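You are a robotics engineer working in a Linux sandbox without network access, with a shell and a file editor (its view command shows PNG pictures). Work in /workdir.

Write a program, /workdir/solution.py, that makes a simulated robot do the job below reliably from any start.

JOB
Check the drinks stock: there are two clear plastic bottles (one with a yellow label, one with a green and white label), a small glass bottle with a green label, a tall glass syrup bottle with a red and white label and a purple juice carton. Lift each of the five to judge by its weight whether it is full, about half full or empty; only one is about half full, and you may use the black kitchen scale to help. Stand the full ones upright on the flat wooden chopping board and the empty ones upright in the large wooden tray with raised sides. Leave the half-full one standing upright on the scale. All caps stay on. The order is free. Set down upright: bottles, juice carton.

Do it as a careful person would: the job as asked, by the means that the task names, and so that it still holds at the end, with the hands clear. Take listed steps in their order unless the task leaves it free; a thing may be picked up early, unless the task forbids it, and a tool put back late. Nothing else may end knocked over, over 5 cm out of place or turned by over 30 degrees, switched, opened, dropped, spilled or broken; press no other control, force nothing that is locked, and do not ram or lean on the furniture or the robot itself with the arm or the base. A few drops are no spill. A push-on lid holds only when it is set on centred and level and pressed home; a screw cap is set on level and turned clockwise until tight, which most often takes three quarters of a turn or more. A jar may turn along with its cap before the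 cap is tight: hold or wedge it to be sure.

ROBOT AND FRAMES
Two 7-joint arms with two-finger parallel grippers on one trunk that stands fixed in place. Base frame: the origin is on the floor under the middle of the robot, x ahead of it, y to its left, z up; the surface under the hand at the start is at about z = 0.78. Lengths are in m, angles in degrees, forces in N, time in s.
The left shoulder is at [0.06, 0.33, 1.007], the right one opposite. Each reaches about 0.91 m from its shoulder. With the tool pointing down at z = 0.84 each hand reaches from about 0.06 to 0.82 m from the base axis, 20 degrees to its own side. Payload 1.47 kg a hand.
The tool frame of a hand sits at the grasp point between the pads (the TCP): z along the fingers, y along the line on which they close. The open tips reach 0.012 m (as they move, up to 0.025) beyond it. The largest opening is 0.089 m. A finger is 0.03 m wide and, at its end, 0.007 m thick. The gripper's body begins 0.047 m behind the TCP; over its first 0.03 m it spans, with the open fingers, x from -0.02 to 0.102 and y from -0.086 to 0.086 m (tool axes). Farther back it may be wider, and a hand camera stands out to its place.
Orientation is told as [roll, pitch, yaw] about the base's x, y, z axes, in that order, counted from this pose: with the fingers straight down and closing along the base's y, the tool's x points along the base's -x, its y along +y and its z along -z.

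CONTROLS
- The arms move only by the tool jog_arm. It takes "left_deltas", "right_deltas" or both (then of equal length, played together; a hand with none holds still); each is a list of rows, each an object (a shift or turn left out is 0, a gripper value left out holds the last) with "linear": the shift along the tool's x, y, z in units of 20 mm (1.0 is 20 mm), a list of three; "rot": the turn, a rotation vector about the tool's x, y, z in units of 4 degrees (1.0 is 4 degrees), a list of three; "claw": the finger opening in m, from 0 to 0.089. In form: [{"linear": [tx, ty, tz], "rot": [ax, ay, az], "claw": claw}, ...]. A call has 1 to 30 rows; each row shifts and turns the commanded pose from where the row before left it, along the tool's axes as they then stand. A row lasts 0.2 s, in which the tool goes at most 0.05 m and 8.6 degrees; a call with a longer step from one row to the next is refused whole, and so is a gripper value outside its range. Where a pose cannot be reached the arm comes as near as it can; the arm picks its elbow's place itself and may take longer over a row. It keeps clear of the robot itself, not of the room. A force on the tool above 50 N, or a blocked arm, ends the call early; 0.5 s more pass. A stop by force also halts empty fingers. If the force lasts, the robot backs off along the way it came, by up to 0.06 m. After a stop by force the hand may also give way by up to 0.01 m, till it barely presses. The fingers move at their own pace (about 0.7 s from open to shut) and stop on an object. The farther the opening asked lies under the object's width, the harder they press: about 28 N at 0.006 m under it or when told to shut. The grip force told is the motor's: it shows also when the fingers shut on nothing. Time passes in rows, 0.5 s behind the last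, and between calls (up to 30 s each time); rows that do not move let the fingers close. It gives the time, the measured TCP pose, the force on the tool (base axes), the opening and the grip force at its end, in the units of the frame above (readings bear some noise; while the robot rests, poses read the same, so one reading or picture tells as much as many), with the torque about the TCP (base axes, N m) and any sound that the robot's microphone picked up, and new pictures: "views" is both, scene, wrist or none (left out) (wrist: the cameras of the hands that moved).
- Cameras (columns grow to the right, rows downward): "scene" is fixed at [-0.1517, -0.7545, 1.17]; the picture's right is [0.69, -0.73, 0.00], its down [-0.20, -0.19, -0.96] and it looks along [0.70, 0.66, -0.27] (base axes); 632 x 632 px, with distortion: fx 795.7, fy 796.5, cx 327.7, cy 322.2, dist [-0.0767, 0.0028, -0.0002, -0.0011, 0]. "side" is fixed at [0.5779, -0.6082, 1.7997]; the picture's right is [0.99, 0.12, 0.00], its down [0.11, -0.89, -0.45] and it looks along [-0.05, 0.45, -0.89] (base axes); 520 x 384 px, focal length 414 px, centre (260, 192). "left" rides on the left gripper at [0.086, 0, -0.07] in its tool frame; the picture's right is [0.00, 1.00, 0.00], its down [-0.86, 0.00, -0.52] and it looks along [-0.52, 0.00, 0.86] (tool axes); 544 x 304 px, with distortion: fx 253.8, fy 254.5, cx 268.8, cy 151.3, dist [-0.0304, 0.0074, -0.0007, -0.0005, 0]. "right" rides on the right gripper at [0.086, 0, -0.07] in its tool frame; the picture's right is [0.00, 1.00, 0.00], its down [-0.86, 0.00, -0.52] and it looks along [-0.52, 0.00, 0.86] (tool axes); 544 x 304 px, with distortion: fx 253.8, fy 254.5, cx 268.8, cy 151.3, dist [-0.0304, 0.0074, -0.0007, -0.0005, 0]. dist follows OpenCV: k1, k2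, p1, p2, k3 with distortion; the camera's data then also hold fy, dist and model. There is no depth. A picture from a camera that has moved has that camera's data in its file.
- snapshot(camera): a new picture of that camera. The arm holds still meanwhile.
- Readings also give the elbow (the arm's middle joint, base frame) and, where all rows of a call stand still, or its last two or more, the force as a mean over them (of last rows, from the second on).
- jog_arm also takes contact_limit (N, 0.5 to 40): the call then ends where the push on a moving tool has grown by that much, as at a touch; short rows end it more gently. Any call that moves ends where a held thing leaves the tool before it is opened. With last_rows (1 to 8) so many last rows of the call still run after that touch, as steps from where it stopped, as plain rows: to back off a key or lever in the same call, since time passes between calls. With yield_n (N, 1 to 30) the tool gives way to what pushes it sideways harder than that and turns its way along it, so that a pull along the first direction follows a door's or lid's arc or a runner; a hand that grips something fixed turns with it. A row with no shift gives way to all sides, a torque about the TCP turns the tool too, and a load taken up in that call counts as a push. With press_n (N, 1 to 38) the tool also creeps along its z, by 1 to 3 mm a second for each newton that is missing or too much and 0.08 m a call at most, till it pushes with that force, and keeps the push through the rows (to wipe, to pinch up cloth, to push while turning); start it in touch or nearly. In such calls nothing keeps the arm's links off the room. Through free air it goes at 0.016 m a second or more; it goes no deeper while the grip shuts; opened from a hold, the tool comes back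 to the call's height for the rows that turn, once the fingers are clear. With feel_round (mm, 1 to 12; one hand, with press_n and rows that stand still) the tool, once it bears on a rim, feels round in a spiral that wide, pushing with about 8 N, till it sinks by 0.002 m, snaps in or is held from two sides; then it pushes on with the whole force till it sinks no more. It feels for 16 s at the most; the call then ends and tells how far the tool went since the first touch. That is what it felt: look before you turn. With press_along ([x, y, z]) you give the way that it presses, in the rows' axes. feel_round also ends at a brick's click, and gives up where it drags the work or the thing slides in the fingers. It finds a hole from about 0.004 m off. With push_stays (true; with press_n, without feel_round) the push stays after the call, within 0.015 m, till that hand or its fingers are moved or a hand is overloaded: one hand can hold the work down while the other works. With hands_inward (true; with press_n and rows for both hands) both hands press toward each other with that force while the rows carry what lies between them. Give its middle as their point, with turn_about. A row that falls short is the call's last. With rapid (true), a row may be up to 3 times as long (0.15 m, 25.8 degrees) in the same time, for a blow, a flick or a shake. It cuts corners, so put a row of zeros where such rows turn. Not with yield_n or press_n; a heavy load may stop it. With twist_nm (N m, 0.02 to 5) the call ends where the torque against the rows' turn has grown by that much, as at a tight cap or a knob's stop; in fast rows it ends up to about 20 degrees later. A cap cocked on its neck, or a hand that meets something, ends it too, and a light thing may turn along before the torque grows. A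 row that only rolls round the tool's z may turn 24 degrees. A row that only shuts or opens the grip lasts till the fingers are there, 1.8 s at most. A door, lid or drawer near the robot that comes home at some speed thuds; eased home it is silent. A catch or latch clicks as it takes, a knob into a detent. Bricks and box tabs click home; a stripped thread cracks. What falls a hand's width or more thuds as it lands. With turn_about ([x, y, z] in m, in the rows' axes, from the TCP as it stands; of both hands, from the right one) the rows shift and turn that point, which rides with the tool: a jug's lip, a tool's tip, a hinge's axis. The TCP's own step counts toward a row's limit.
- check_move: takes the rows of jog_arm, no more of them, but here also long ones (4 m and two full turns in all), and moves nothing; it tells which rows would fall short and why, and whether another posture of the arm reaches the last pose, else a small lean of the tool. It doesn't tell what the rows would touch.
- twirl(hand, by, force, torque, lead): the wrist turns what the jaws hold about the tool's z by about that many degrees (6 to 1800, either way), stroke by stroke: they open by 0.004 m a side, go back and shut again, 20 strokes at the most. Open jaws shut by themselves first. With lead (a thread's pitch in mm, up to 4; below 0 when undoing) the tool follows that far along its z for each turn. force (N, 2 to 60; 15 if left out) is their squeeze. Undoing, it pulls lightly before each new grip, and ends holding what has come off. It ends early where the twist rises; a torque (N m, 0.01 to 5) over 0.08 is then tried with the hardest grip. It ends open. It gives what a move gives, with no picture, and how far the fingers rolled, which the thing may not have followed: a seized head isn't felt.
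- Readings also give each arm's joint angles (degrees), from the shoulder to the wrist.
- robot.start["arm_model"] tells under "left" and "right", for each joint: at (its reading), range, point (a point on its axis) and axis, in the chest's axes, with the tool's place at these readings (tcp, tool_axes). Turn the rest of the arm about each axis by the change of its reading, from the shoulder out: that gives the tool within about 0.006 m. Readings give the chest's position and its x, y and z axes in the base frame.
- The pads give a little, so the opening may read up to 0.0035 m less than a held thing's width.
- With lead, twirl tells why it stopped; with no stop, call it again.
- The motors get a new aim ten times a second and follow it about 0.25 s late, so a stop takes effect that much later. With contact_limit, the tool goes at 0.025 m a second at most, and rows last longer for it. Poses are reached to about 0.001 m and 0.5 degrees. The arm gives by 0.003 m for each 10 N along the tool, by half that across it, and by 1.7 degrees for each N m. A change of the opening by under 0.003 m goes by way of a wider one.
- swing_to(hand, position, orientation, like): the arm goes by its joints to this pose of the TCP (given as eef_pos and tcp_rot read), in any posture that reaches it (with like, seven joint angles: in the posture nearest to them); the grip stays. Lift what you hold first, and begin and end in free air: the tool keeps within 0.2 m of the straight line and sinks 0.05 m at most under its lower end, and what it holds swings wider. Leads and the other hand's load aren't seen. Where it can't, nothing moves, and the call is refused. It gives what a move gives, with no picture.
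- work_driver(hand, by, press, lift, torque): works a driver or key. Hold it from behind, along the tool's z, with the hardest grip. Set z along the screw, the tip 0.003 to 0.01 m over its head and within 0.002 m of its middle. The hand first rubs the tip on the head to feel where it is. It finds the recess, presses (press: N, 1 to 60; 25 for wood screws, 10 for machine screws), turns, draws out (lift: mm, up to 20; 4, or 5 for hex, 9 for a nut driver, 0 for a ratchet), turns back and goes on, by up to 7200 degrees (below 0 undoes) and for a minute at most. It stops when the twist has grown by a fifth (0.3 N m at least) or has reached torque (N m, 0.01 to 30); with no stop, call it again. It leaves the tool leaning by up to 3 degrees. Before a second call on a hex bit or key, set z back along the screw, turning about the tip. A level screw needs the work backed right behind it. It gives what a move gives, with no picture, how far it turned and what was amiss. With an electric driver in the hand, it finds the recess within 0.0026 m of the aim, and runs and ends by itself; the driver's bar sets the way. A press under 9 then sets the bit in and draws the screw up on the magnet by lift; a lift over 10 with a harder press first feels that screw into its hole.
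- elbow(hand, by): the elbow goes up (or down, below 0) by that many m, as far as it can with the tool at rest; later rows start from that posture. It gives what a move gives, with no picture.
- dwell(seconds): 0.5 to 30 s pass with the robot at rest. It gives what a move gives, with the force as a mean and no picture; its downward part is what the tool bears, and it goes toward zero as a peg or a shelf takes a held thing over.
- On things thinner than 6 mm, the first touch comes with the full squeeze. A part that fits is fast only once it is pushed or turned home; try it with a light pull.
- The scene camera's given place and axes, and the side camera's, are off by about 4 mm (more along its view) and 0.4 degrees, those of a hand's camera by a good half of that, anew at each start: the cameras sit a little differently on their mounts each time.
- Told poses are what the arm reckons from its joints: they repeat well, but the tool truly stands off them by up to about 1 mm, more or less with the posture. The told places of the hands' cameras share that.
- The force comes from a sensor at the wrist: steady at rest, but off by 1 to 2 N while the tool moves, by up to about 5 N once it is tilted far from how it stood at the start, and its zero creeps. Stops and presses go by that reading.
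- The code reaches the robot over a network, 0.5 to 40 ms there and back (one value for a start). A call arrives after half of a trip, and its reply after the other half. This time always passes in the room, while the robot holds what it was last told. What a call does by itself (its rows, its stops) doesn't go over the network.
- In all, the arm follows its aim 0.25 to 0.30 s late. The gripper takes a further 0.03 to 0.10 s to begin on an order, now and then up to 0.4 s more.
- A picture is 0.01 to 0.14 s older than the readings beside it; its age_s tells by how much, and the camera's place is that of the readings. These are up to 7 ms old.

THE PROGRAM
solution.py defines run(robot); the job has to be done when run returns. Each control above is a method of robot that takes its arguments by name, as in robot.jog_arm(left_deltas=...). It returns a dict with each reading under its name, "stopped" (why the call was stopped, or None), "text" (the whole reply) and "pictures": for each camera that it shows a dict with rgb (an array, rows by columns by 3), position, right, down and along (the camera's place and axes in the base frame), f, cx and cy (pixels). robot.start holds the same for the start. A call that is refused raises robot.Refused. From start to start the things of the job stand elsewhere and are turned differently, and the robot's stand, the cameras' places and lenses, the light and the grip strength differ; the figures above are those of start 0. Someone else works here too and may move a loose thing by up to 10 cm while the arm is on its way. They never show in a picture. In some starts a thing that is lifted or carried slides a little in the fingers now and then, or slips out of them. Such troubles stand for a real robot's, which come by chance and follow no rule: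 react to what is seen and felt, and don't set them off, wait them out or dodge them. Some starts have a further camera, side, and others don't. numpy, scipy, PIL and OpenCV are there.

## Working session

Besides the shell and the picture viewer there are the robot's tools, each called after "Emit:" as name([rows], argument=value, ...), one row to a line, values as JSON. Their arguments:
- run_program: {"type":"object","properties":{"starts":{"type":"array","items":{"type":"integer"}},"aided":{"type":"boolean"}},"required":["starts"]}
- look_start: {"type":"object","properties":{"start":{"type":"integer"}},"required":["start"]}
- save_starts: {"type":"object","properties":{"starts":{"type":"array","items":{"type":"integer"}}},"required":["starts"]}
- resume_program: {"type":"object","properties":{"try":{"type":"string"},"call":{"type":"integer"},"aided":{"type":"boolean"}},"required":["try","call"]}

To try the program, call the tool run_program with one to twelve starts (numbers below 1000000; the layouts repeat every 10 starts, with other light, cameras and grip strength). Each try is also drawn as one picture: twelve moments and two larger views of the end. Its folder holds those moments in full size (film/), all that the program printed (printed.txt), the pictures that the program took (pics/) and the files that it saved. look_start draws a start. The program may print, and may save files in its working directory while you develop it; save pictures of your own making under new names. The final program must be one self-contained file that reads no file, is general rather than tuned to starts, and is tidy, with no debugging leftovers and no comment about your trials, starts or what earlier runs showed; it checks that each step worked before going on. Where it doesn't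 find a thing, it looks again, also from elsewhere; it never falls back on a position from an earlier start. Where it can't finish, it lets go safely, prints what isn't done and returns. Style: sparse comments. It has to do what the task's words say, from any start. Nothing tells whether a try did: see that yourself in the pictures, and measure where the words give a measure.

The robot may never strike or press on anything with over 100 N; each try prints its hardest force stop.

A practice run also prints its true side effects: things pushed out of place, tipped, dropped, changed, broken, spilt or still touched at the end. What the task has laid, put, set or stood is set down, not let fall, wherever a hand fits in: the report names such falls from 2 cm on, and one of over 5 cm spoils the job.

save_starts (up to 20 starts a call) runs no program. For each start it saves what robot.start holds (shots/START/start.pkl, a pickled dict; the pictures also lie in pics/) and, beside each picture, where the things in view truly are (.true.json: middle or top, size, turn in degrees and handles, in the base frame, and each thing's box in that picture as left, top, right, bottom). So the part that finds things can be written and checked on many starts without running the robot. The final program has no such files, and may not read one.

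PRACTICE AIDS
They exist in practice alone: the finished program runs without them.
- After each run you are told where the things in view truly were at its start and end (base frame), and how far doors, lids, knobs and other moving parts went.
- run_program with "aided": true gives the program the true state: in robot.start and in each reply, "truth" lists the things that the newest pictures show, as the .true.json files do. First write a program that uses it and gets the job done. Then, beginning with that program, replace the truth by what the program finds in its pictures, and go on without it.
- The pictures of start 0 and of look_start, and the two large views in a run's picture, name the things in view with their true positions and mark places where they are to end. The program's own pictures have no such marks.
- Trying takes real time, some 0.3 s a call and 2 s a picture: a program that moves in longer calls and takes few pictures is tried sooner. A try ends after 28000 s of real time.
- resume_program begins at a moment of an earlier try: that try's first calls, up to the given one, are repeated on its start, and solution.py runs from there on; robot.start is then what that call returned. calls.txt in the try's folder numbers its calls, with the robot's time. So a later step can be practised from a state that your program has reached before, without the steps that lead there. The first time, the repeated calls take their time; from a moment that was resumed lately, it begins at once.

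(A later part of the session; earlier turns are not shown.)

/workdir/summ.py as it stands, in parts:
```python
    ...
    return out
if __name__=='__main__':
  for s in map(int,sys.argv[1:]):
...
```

View /workdir/v/prof.png

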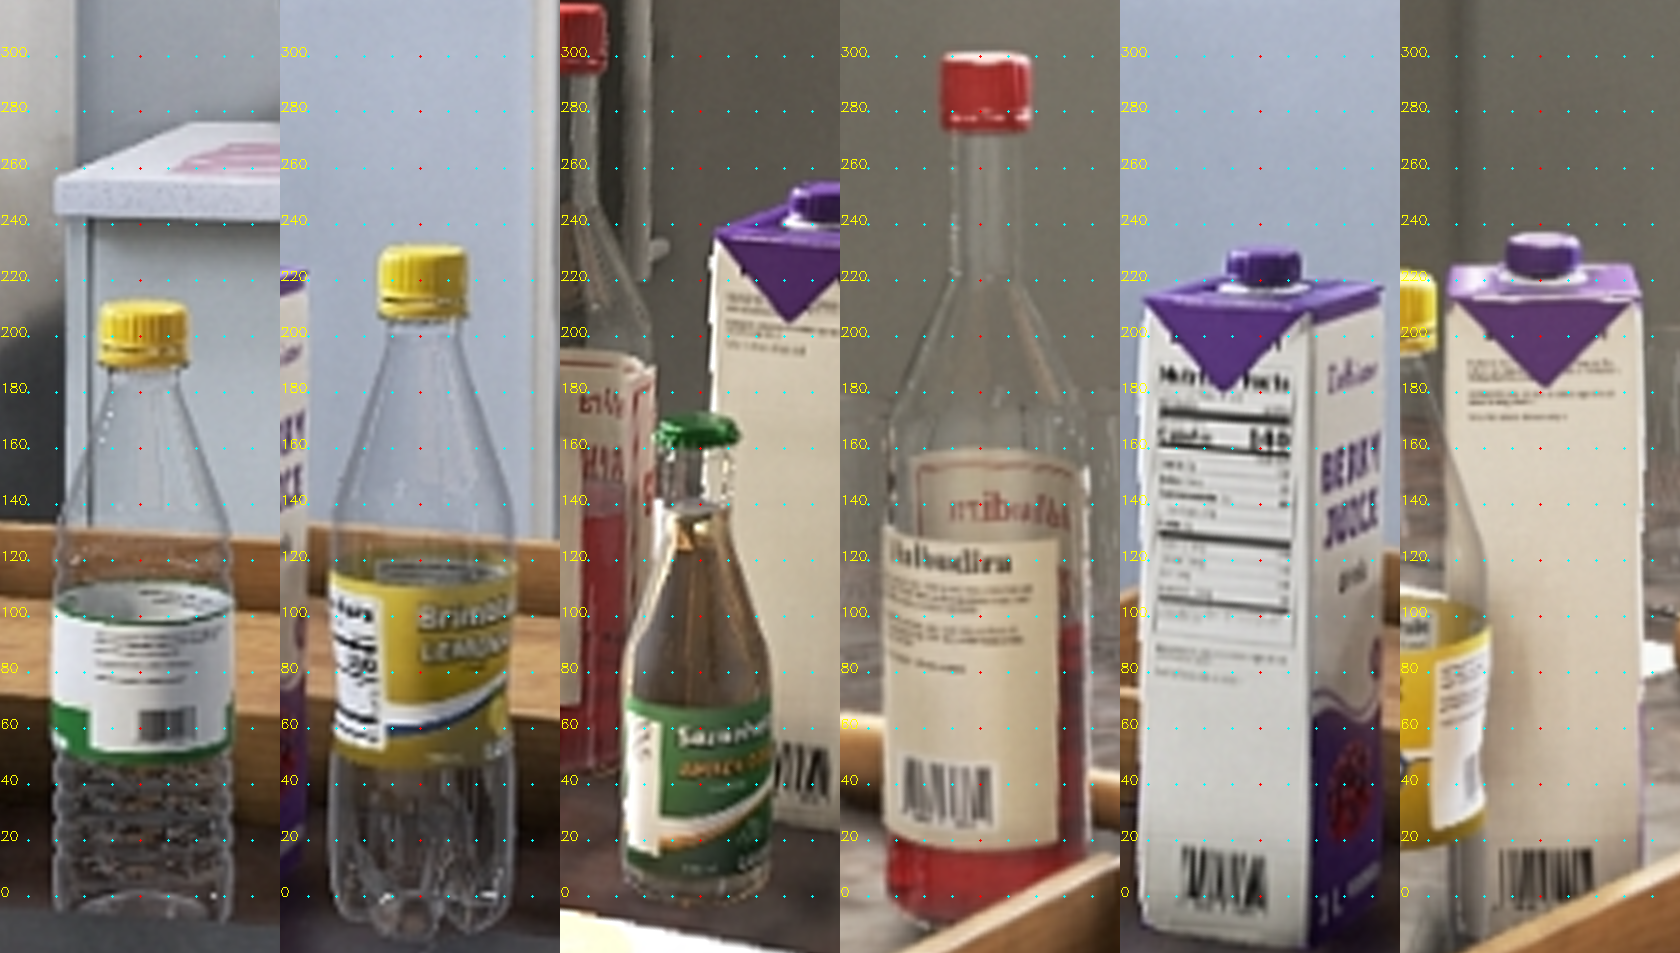

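```bash
cd /workdir; cat > solution.py <<'E'
import numpy as np, pickle, time
from scipy.spatial.transform import Rotation as Rot
R0=np.diag([-1.,1,-1])
def rpy2R(r): return Rot.from_euler('xyz',r,degrees=True).as_matrix()@R0
def R2rpy(R): return Rot.from_matrix(R@R0.T).as_euler('xyz',degrees=True)
def tool(yaw,tilt):
    p,t=np.radians([yaw,tilt]); c,s=np.cos(p),np.sin(p)
    return np.array([[np.cos(t)*c,np.cos(t)*s,np.sin(t)],[s,-c,0],[np.sin(t)*c,np.sin(t)*s,-np.cos(t)]]).T
def rows_to(p,R,p1,R1,n):
    rv=Rot.from_matrix(R.T@R1).as_rotvec(); out=[]
    for i in range(n):
        Ri=R@Rot.from_rotvec(rv*i/n).as_matrix()
        out.append({'linear':(Ri.T@(np.array(p1)-p)/n/0.02).tolist(),'rot':(np.degrees(rv)/n/4).tolist()})
    return out
def run(robot):
    log=[]
    def show(r,h):
        print(r['t'],r['stopped'],h,r[h+'_eef_pos'],r[h+'_tcp_rot'],r[h+'_joint angles'],r[h+'_contact_force'],r[h+'_moment'])
        log.append({k:v for k,v in r.items() if k!='pictures'})
    r=robot.dwell(seconds=1); print(r['text']); print(r.keys())
    for h,sg in (('left',1),('right',-1)):
        p=np.array(r[h+'_eef_pos']); R=rpy2R(r[h+'_tcp_rot'])
        r=robot.jog_arm(**{h+'_deltas':rows_to(p,R,[0.4,sg*0.25,1.22],R,8)}); show(r,h)
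    for h,sg in (('left',1),('right',-1)):
        r=robot.swing_to(hand=h,position=[0.55,sg*0.2,1.27],orientation=R2rpy(tool(-sg*10,40)).tolist()); show(r,h); print(r['text'])
    for c in ('left','right','scene'): r=robot.snapshot(camera=c)
    print(r['text'])
    for s in (0.5,0.5,1,1,1,2,2,2,5,5,10,10,30,30):
        r=robot.dwell(seconds=s); print(s,r['t'],r['left_contact_force'],r['right_contact_force'],r['right_moment'])
    h='left'
    p=np.array(r[h+'_eef_pos']); R=rpy2R(r[h+'_tcp_rot'])
    r=robot.jog_arm(left_deltas=rows_to(p,R,[0.4,0.6,1.25],tool(40,40),20),views='wrist'); show(r,h)
    h='right'
    for q,y,t in [([0.75,-0.1,1.2],20,50),([0.82,-0.1,1.14],20,50),([0.6,0.1,1.15],40,50),([0.45,0.3,1.1],55,50),([0.45,0.3,1.0],55,50),([0.45,0.3,1.15],55,50),([0.45,0,1.15],40,50),([0.55,-0.35,1.15],0,50),([0.55,-0.35,1.0],0,50),([0.4,-0.35,1.0],0,50),([0.4,-0.35,1.15],0,50),([0.3,-0.17,1.12],30,50),([0.3,-0.17,1.12],30,20),([0.55,-0.2,1.27],10,40)]:
        p=np.array(r[h+'_eef_pos']); R=rpy2R(r[h+'_tcp_rot'])
        rows=rows_to(p,R,q,tool(y,t),14)
        c=robot.check_move(right_deltas=rows); print('check',c['text'], [k for k in c])
        r=robot.jog_arm(right_deltas=rows,views='both' if q[1]==0.3 and q[2]==1.0 else 'wrist'); show(r,h)
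        r=robot.dwell(seconds=1); print('   rest',r[h+'_contact_force'],r[h+'_moment'],r[h+'_eef_pos'])
    c=robot.check_move(right_deltas=[{'linear':[0,0,30]}]); print('check',c['text'], [k for k in c])
    pickle.dump(log,open('log.pkl','wb'))
E
```

```text
(no output)
```

Emit:
run_program(starts=[0])

```text
start 0: the program ran to its end; ended at 195 s after 66 calls; force stops 0; side effects: none; picture: runs/002_start0/film.png
truly, at the start (base frame, m): soda water bottle middle [0.401, -0.114, 0.886], turned 114.0 degrees; tray top [0.545, -0.33, 0.789], turned 0.0 degrees; lemonade bottle middle [0.55, -0.11, 0.896], turned -90.0 degrees; amber soda bottle middle [0.61, 0.0, 0.862], turned -90.0 degrees; board top [0.404, 0.301, 0.796], turned 3.0 degrees; juice carton middle [0.648, -0.095, 0.896], turned 41.0 degrees; grenadine bottle middle [0.821, -0.098, 0.929], turned 98.0 degrees; kitchen scale pan top [0.438, 0.03, 0.798], turned -90.0 degrees; lid middle [0.401, -0.114, 0.99], turned 114.0 degrees; lid middle [0.55, -0.11, 1.008], turned -90.0 degrees; kitchen scale middle [0.42, 0.03, 0.789], turned -90.0 degrees; kitchen scale tare button middle [0.334, -0.025, 0.799], slid to -0.0 (shut 0.0, open 0.002); lid middle [0.648, -0.095, 1.011], turned 41.0 degrees; wooden board middle [0.404, 0.301, 0.788], turned 3.0 degrees; right table drawer middle [0.507, -0.01, 0.679], slid to 0.0 (shut 0.0, open 0.32); wooden tray middle [0.545, -0.33, 0.811], turned 0.0 degrees
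truly, at the end (base frame, m): soda water bottle middle [0.401, -0.114, 0.886], turned 114.0 degrees; tray top [0.545, -0.33, 0.789], turned 0.0 degrees; lemonade bottle middle [0.55, -0.11, 0.896], turned -90.0 degrees; amber soda bottle middle [0.61, 0.0, 0.862], turned -90.0 degrees; board top [0.404, 0.301, 0.796], turned 3.0 degrees; juice carton middle [0.648, -0.095, 0.896], turned 41.0 degrees; grenadine bottle middle [0.821, -0.098, 0.929], turned 98.0 degrees; kitchen scale pan top [0.438, 0.03, 0.798], turned -90.0 degrees; lid middle [0.55, -0.11, 1.008], turned -90.0 degrees; lid middle [0.648, -0.095, 1.011], turned 41.0 degrees; lid middle [0.401, -0.114, 0.99], turned 114.0 degrees; lid middle [0.821, -0.098, 1.071], turned 98.0 degrees
truly, parts that move: kitchen scale tare button slides from 0 (shut) to 2 (open) mm: -0 at the start, -0 to -0 on the way, -0 at the end; right table drawer slides from 0 (shut) to 320 (open) mm: 0 at the start, 0 to 0 on the way, 0 at the end
25.0, -25.7, 14.4, 134.3, 15.3, 21.2, -10.8] [-3.0, 2.4, -1.1] [-0.13, -0.39, -0.41]
   rest [-2.8, 2.0, -1.1] [-0.09, -0.38, -0.36] [0.4492, 0.0001, 1.1504]
check every row is in reach ['stopped', 'text', 'every row is in reach', 'pictures']
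163.7 None right [0.5495, -0.3504, 1.1498] [-0.2, 50.2, 179.7] [-3.7, -29.2, 1.0, 138.2, 7.0, 21.0, -7.7] [-2.1, 1.0, -1.6] [-0.06, -0.4, -0.08]
   rest [-2.1, 0.6, -1.6] [-0.03, -0.39, -0.05] [0.5493, -0.3504, 1.1499]
check every row is in reach ['stopped', 'text', 'every row is in reach', 'pictures']
168.6 None right [0.5498, -0.3501, 0.9997] [-0.2, 50.2, 179.7] [7.6, -17.0, -7.8, 154.7, 11.1, -8.3, -12.5] [-1.9, 0.9, -1.4] [-0.05, -0.35, -0.07]
   rest [-2.0, 0.8, -1.3] [-0.05, -0.35, -0.07] [0.5498, -0.3502, 0.9999]
check every row is in reach ['stopped', 'text', 'every row is in reach', 'pictures']
173.5 None right [0.4, -0.3503, 0.9993] [0.4, 50.0, -179.8] [-3.2, -63.1, 0.6, 179.9, 9.9, 13.4, -11.2] [-1.9, 0.8, -1.4] [-0.05, -0.35, -0.07]
   rest [-2.0, 0.7, -1.5] [-0.04, -0.37, -0.06] [0.4003, -0.3503, 0.9995]
check every row is in reach ['stopped', 'text', 'every row is in reach', 'pictures']
178.4 None right [0.4, -0.3505, 1.1505] [-0.6, 50.1, 179.8] [-6.8, -64.3, 0.9, 155.5, 9.4, 39.2, -10.7] [-2.1, 0.7, -1.7] [-0.04, -0.41, -0.06]
   rest [-2.1, 0.8, -1.6] [-0.05, -0.39, -0.08] [0.4, -0.3502, 1.1502]
check every row is in reach ['stopped', 'text', 'every row is in reach', 'pictures']
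183.3 None right [0.2996, -0.1698, 1.1193] [0.6, 50.1, -149.6] [18.3, -82.7, 11.5, 163.9, 19.8, 48.9, -11.2] [-2.5, 1.7, -1.2] [-0.07, -0.38, -0.3]
   rest [-2.7, 1.7, -1.2] [-0.08, -0.39, -0.3] [0.2998, -0.17, 1.1194]
check every row is in reach ['stopped', 'text', 'every row is in reach', 'pictures']
188.2 None right [0.3, -0.1701, 1.1194] [-0.1, 19.8, -150.2] [13.6, -54.8, 11.5, 138.8, 12.5, 75.8, -8.9] [-1.0, 0.8, -0.3] [-0.1, -0.16, -0.05]
   rest [-0.8, 0.6, -0.5] [-0.06, -0.15, -0.03] [0.3001, -0.17, 1.1192]
check every row is in reach ['stopped', 'text', 'every row is in reach', 'pictures']
193.3 None right [0.5503, -0.1999, 1.2701] [-0.2, 40.0, -170.1] [-0.6, -19.1, 13.1, 103.1, 2.7, 55.6, 2.7] [-1.6, 1.1, -1.4] [-0.08, -0.32, -0.11]
   rest [-1.8, 1.0, -1.2] [-0.08, -0.33, -0.11] [0.55, -0.2004, 1.2702]
check right hand would fall short: row 1 (row 1: the arm is stretched; short by 0.041 m and 0.0 degrees; no clear posture reaches the last pose from here) ['stopped', 'text', 'right hand would fall short', 'pictures']
```

```bash
ls /workdir /workdir/*/ | head -80
```

```text
/workdir:
grip.py
mont.py
pics
prof.py
runs
shots
solution.py
start0
summ.py
util.py
v

/workdir/pics/:

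/workdir/runs/:
002_start0

/workdir/shots/:
0
1
10
11
12
13
14
15
16
17
18
19
2
3
4
5
6
7
8
9

/workdir/start0/:
pics

/workdir/v/:
grip.png
m0.png
m1.png
m10.png
m11.png
m12.png
m13.png
m14.png
m15.png
m16.png
m17.png
m18.png
m19.png
m2.png
m3.png
m4.png
m5.png
m6.png
m7.png
m8.png
m9.png
mm0.png
mm10.png
mm12.png
mm14.png
mm16.png
mm18.png
mm2.png
mm4.png
mm6.png
mm8.png
prof.png
```

```bash
cd /workdir/runs/002_start0; ls . pics; cut -c1-230 printed.txt | grep -v "^check every" | head -150; head -12 calls.txt | cut -c1-200
```

```text
.:
calls.txt
film
film.png
log.pkl
pics
printed.txt
solution.py

pics:
000_left.json
000_left.png
000_right.json
000_right.png
000_scene.json
000_scene.png
000_side.json
000_side.png
008_left.json
008_left.png
009_right.json
009_right.png
010_scene.json
010_scene.png
033_left.json
033_left.png
035_right.json
035_right.png
039_right.json
039_right.png
042_right.json
042_right.png
046_right.json
046_right.png
049_right.json
049_right.png
049_scene.json
049_scene.png
052_right.json
052_right.png
055_right.json
055_right.png
059_right.json
059_right.png
062_right.json
062_right.png
066_right.json
066_right.png
069_right.json
069_right.png
073_right.json
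073_right.png
076_right.json
076_right.png
080_right.json
080_right.png
t: 1.6
left_eef_pos: [0.3789, 0.0979, 1.0855]
left_tcp_rot: [0.1, -0.1, -0.1]
left_contact_force: [0.0, -0.3, 0.2]
left_mean force: [-0.02, -0.17, 0.18]
left_moment: [0.05, 0.0, 0.0]
left_finger_gap: 0.0889
left_gripper_force: 0.0
left_joint angles: [44.2, -16.3, -6.8, 114.2, -2.1, 82.1, -142.1]
left_elbow: [0.041, 0.357, 1.303]
right_eef_pos: [0.363, -0.1472, 1.1606]
right_tcp_rot: [0.0, 0.0, 0.0]
right_contact_force: [0.0, 0.0, -0.2]
right_mean force: [-0.03, 0.0, -0.01]
right_moment: [0.01, -0.01, 0.0]
right_finger_gap: 0.0889
right_gripper_force: 0.0
right_joint angles: [57.4, -22.7, -19.2, 105.8, -7.3, 95.8, -141.1]
right_elbow: [0.0378, -0.396, 1.296]
chest position: [-0.0, -0.0, 1.007]
chest axes: [[1.0, 0.0, 0.0], [0.0, 1.0, 0.0], [0.0, 0.0, 1.0]]
dict_keys(['stopped', 'text', 't', 'left_eef_pos', 'left_tcp_rot', 'left_contact_force', 'left_mean force', 'left_moment', 'left_finger_gap', 'left_gripper_force', 'left_joint angles', 'left_elbow', 'right_eef_pos', 'right_tcp_rot
3.7 None left [0.4001, 0.2498, 1.2201] [0.0, 0.0, -0.1] [38.2, -18.6, -18.0, 92.1, -5.9, 105.5, -160.6] [-0.3, -0.3, 0.2] [0.04, -0.05, 0.0]
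5.9 None right [0.3998, -0.2504, 1.2199] [0.1, 0.0, -0.1] [53.7, -20.8, -28.4, 92.0, -10.1, 106.3, -155.9] [0.2, -0.1, 0.1] [0.01, 0.04, 0.0]
9.8 None left [0.55, 0.1998, 1.2703] [0.2, 40.0, 170.3] [-4.6, -19.5, 16.2, 103.1, 4.4, 55.6, 1.7] [-1.0, -1.0, 0.4] [0.15, -0.07, 0.13]
t: 9.8
left_eef_pos: [0.55, 0.1998, 1.2703]
left_tcp_rot: [0.2, 40.0, 170.3]
left_contact_force: [-1.0, -1.0, 0.4]
left_moment: [0.15, -0.07, 0.13]
left_finger_gap: 0.0889
left_gripper_force: 0.0
left_joint angles: [-4.6, -19.5, 16.2, 103.1, 4.4, 55.6, 1.7]
left_elbow: [0.0111, 0.3111, 1.2999]
right_eef_pos: [0.3996, -0.2501, 1.22]
right_tcp_rot: [0.0, 0.0, 0.0]
right_contact_force: [0.0, 0.1, 0.0]
right_moment: [-0.01, 0.0, 0.0]
right_finger_gap: 0.0889
right_gripper_force: 0.0
right_joint angles: [53.7, -20.8, -28.3, 92.0, -10.1, 106.3, -155.9]
right_elbow: [0.0442, -0.3939, 1.297]
chest position: [-0.0, -0.0, 1.007]
chest axes: [[1.0, 0.0, 0.0], [0.0, 1.0, 0.0], [0.0, 0.0, 1.0]]
13.6 None right [0.5507, -0.1998, 1.2703] [0.0, 40.0, -170.0] [-4.7, -19.3, 16.2, 102.9, 4.4, 55.7, 1.5] [-2.1, 0.8, -1.5] [-0.05, -0.38, -0.1]
t: 13.6
left_eef_pos: [0.5499, 0.2, 1.2704]
left_tcp_rot: [0.1, 40.0, 170.2]
left_contact_force: [-1.1, -0.9, 0.0]
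left_moment: [0.12, -0.12, 0.11]
left_finger_gap: 0.0889
left_gripper_force: 0.0
left_joint angles: [-4.6, -19.5, 16.2, 103.1, 4.4, 55.6, 1.6]
left_elbow: [0.0111, 0.3111, 1.2999]
right_eef_pos: [0.5507, -0.1998, 1.2703]
right_tcp_rot: [0.0, 40.0, -170.0]
right_contact_force: [-2.1, 0.8, -1.5]
right_moment: [-0.05, -0.38, -0.1]
right_finger_gap: 0.0889
right_gripper_force: 0.1
right_joint angles: [-4.7, -19.3, 16.2, 102.9, 4.4, 55.7, 1.5]
right_elbow: [0.012, -0.3112, 1.3]
chest position: [-0.0, -0.0, 1.007]
chest axes: [[1.0, 0.0, 0.0], [0.0, 1.0, 0.0], [0.0, 0.0, 1.0]]
taken
0.5 14.7 [-1.1, -0.9, 0.1] [-1.9, 0.8, -1.4] [-0.06, -0.36, -0.1]
0.5 15.7 [-1.3, -1.0, 0.1] [-1.8, 0.8, -1.5] [-0.05, -0.36, -0.1]
1 17.2 [-1.1, -1.2, -0.1] [-1.9, 0.9, -1.5] [-0.07, -0.35, -0.11]
1 18.8 [-1.0, -1.2, 0.0] [-2.0, 0.8, -1.4] [-0.05, -0.36, -0.1]
1 20.3 [-1.1, -1.2, -0.1] [-1.9, 0.9, -1.4] [-0.06, -0.35, -0.11]
2 22.8 [-1.1, -1.4, 0.2] [-1.9, 0.8, -1.3] [-0.05, -0.36, -0.1]
2 25.4 [-0.9, -1.2, 0.2] [-1.8, 0.9, -1.4] [-0.06, -0.35, -0.11]
2 27.9 [-0.8, -1.4, 0.5] [-1.7, 0.9, -1.5] [-0.06, -0.34, -0.11]
5 33.4 [-0.9, -1.6, 0.3] [-1.7, 0.9, -1.3] [-0.07, -0.34, -0.1]
5 39.0 [-1.0, -1.6, 0.3] [-1.8, 0.9, -1.4] [-0.05, -0.35, -0.1]
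10 49.5 [-1.0, -0.9, 0.4] [-1.8, 0.9, -1.4] [-0.06, -0.34, -0.1]
10 60.0 [-0.7, -1.5, 0.6] [-1.7, 0.9, -1.5] [-0.06, -0.36, -0.11]
30 90.5 [-0.6, -1.1, 0.2] [-1.8, 0.9, -1.3] [-0.06, -0.34, -0.1]
30 121.1 [-0.9, -1.2, -0.5] [-1.8, 0.9, -1.3] [-0.06, -0.33, -0.1]
125.6 None left [0.4005, 0.6001, 1.25] [-0.1, 40.2, -140.0] [-29.1, -33.4, -5.6, 117.9, -7.8, 55.5, 7.1] [-1.0, -1.6, -0.3] [0.2, -0.14, 0.08]
129.2 None right [0.7494, -0.1001, 1.1996] [-0.3, 50.0, -160.2] [1.1, 18.7, 21.0, 80.0, -9.1, 32.5, 3.4] [-2.5, 1.4, -1.6] [-0.06, -0.42, -0.24]
   rest [-2.5, 1.5, -1.6] [-0.06, -0.42, -0.24] [0.7492, -0.1003, 1.1997]
134.2 None right [0.82, -0.0997, 1.1407] [0.4, 50.0, -159.7] [4.4, 34.7, 18.3, 65.8, -12.5, 31.0, 2.4] [-2.1, 1.5, -1.7] [-0.06, -0.4, -0.23]
   rest [-2.5, 1.5, -1.7] [-0.05, -0.43, -0.23] [0.82, -0.0997, 1.1405]
139.1 None right [0.6005, 0.1004, 1.1509] [-0.1, 50.0, -140.2] [11.7, 11.5, 28.7, 98.1, -9.7, 21.9, 4.9] [-2.6, 1.8, -1.1] [-0.07, -0.38, -0.34]
   rest [-2.7, 1.9, -1.0] [-0.09, -0.37, -0.35] [0.6005, 0.1009, 1.1508]
144.0 None right [0.4496, 0.2992, 1.1002] [-0.1, 49.8, -124.9] [34.3, 24.3, 28.3, 89.1, -32.1, 21.4, 25.1] [-2.8, 1.9, -0.7] [-0.11, -0.34, -0.38]
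   rest [-2.9, 2.2, -0.7] [-0.13, -0.35, -0.41] [0.4495, 0.299, 1.1]
148.9 None right [0.451, 0.3008, 0.9999] [0.0, 50.2, -125.3] [42.9, 29.3, 14.8, 95.4, -44.1, 7.9, 39.0] [-3.0, 2.2, -0.6] [-0.14, -0.35, -0.41]
   rest [-2.8, 2.2, -0.7] [-0.14, -0.33, -0.4] [0.4509, 0.3008, 1.0001]
153.8 None right [0.4503, 0.301, 1.1504] [0.0, 50.1, -124.7] [34.5, 23.5, 29.9, 82.7, -27.7, 28.1, 20.4] [-2.9, 2.1, -0.8] [-0.12, -0.35, -0.4]
   rest [-3.0, 2.2, -0.7] [-0.14, -0.35, -0.43] [0.4505, 0.3009, 1.15]
158.8 None right [0.4489, 0.0003, 1.1508] [0.0, 49.8, -140.1] [25.0, -25.7, 14.4, 134.3, 15.3, 21.2, -10.8] [-3.0, 2.4, -1.1] [-0.13, -0.39, -0.41]
   rest [-2.8, 2.0, -1.1] [-0.09, -0.38, -0.36] [0.4492, 0.0001, 1.1504]
163.7 None right [0.5495, -0.3504, 1.1498] [-0.2, 50.2, 179.7] [-3.7, -29.2, 1.0, 138.2, 7.0, 21.0, -7.7] [-2.1, 1.0, -1.6] [-0.06, -0.4, -0.08]
   rest [-2.1, 0.6, -1.6] [-0.03, -0.39, -0.05] [0.5493, -0.3504, 1.1499]
168.6 None right [0.5498, -0.3501, 0.9997] [-0.2, 50.2, 179.7] [7.6, -17.0, -7.8, 154.7, 11.1, -8.3, -12.5] [-1.9, 0.9, -1.4] [-0.05, -0.35, -0.07]
   rest [-2.0, 0.8, -1.3] [-0.05, -0.35, -0.07] [0.5498, -0.3502, 0.9999]
173.5 None right [0.4, -0.3503, 0.9993] [0.4, 50.0, -179.8] [-3.2, -63.1, 0.6, 179.9, 9.9, 13.4, -11.2] [-1.9, 0.8, -1.4] [-0.05, -0.35, -0.07]
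   rest [-2.0, 0.7, -1.5] [-0.04, -0.37, -0.06] [0.4003, -0.3503, 0.9995]
178.4 None right [0.4, -0.3505, 1.1505] [-0.6, 50.1, 179.8] [-6.8, -64.3, 0.9, 155.5, 9.4, 39.2, -10.7] [-2.1, 0.7, -1.7] [-0.04, -0.41, -0.06]
   rest [-2.1, 0.8, -1.6] [-0.05, -0.39, -0.08] [0.4, -0.3502, 1.1502]
183.3 None right [0.2996, -0.1698, 1.1193] [0.6, 50.1, -149.6] [18.3, -82.7, 11.5, 163.9, 19.8, 48.9, -11.2] [-2.5, 1.7, -1.2] [-0.07, -0.38, -0.3]
   rest [-2.7, 1.7, -1.2] [-0.08, -0.39, -0.3] [0.2998, -0.17, 1.1194]
188.2 None right [0.3, -0.1701, 1.1194] [-0.1, 19.8, -150.2] [13.6, -54.8, 11.5, 138.8, 12.5, 75.8, -8.9] [-1.0, 0.8, -0.3] [-0.1, -0.16, -0.05]
   rest [-0.8, 0.6, -0.5] [-0.06, -0.15, -0.03] [0.3001, -0.17, 1.1192]
193.3 None right [0.5503, -0.1999, 1.2701] [-0.2, 40.0, -170.1] [-0.6, -19.1, 13.1, 103.1, 2.7, 55.6, 2.7] [-1.6, 1.1, -1.4] [-0.08, -0.32, -0.11]
   rest [-1.8, 1.0, -1.2] [-0.08, -0.33, -0.11] [0.55, -0.2004, 1.2702]
check right hand would fall short: row 1 (row 1: the arm is stretched; short by 0.041 m and 0.0 degrees; no clear posture reaches the last pose from here) ['stopped', 'text', 'right hand would fall short', 'pictures']
1 1.6 s dwell
2 3.7 s jog_arm
3 5.9 s jog_arm
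4 9.8 s swing_to
5 13.6 s swing_to
6 13.6 s snapshot
7 13.6 s snapshot
8 13.6 s snapshot
9 14.7 s dwell
10 15.7 s dwell
11 17.2 s dwell
12 18.8 s dwell
```

```bash
cd /workdir; cat > tile.py <<'E'
import sys,cv2,numpy as np
def tile(files,out,cols=3,sc=1.0):
    ims=[]
    for f in files:
        im=cv2.imread(f) if isinstance(f,str) else f
        if sc!=1: im=cv2.resize(im,None,fx=sc,fy=sc,interpolation=cv2.INTER_CUBIC if sc>1 else cv2.INTER_AREA)
        if isinstance(f,str): cv2.putText(im,f.split('/')[-1][:-4],(4,14),0,0.5,(0,0,255),1)
        ims.append(im)
    h=max(i.shape[0] for i in ims); w=max(i.shape[1] for i in ims)
    W=np.zeros((h*((len(ims)+cols-1)//cols),w*cols,3),np.uint8)
    for k,i in enumerate(ims): W[k//cols*h:k//cols*h+i.shape[0],k%cols*w:k%cols*w+i.shape[1]]=i
    cv2.imwrite(out,W)
if __name__=='__main__':
    tile(sys.argv[4:],sys.argv[1],int(sys.argv[2]),float(sys.argv[3]))
E
cd runs/002_start0/pics; python3 /workdir/tile.py /workdir/v/t.png 3 1 008_left.png 009_right.png 035_right.png 039_right.png 042_right.png 049_right.png 055_right.png 062_right.png 073_right.png
```

```text
(no output)
```

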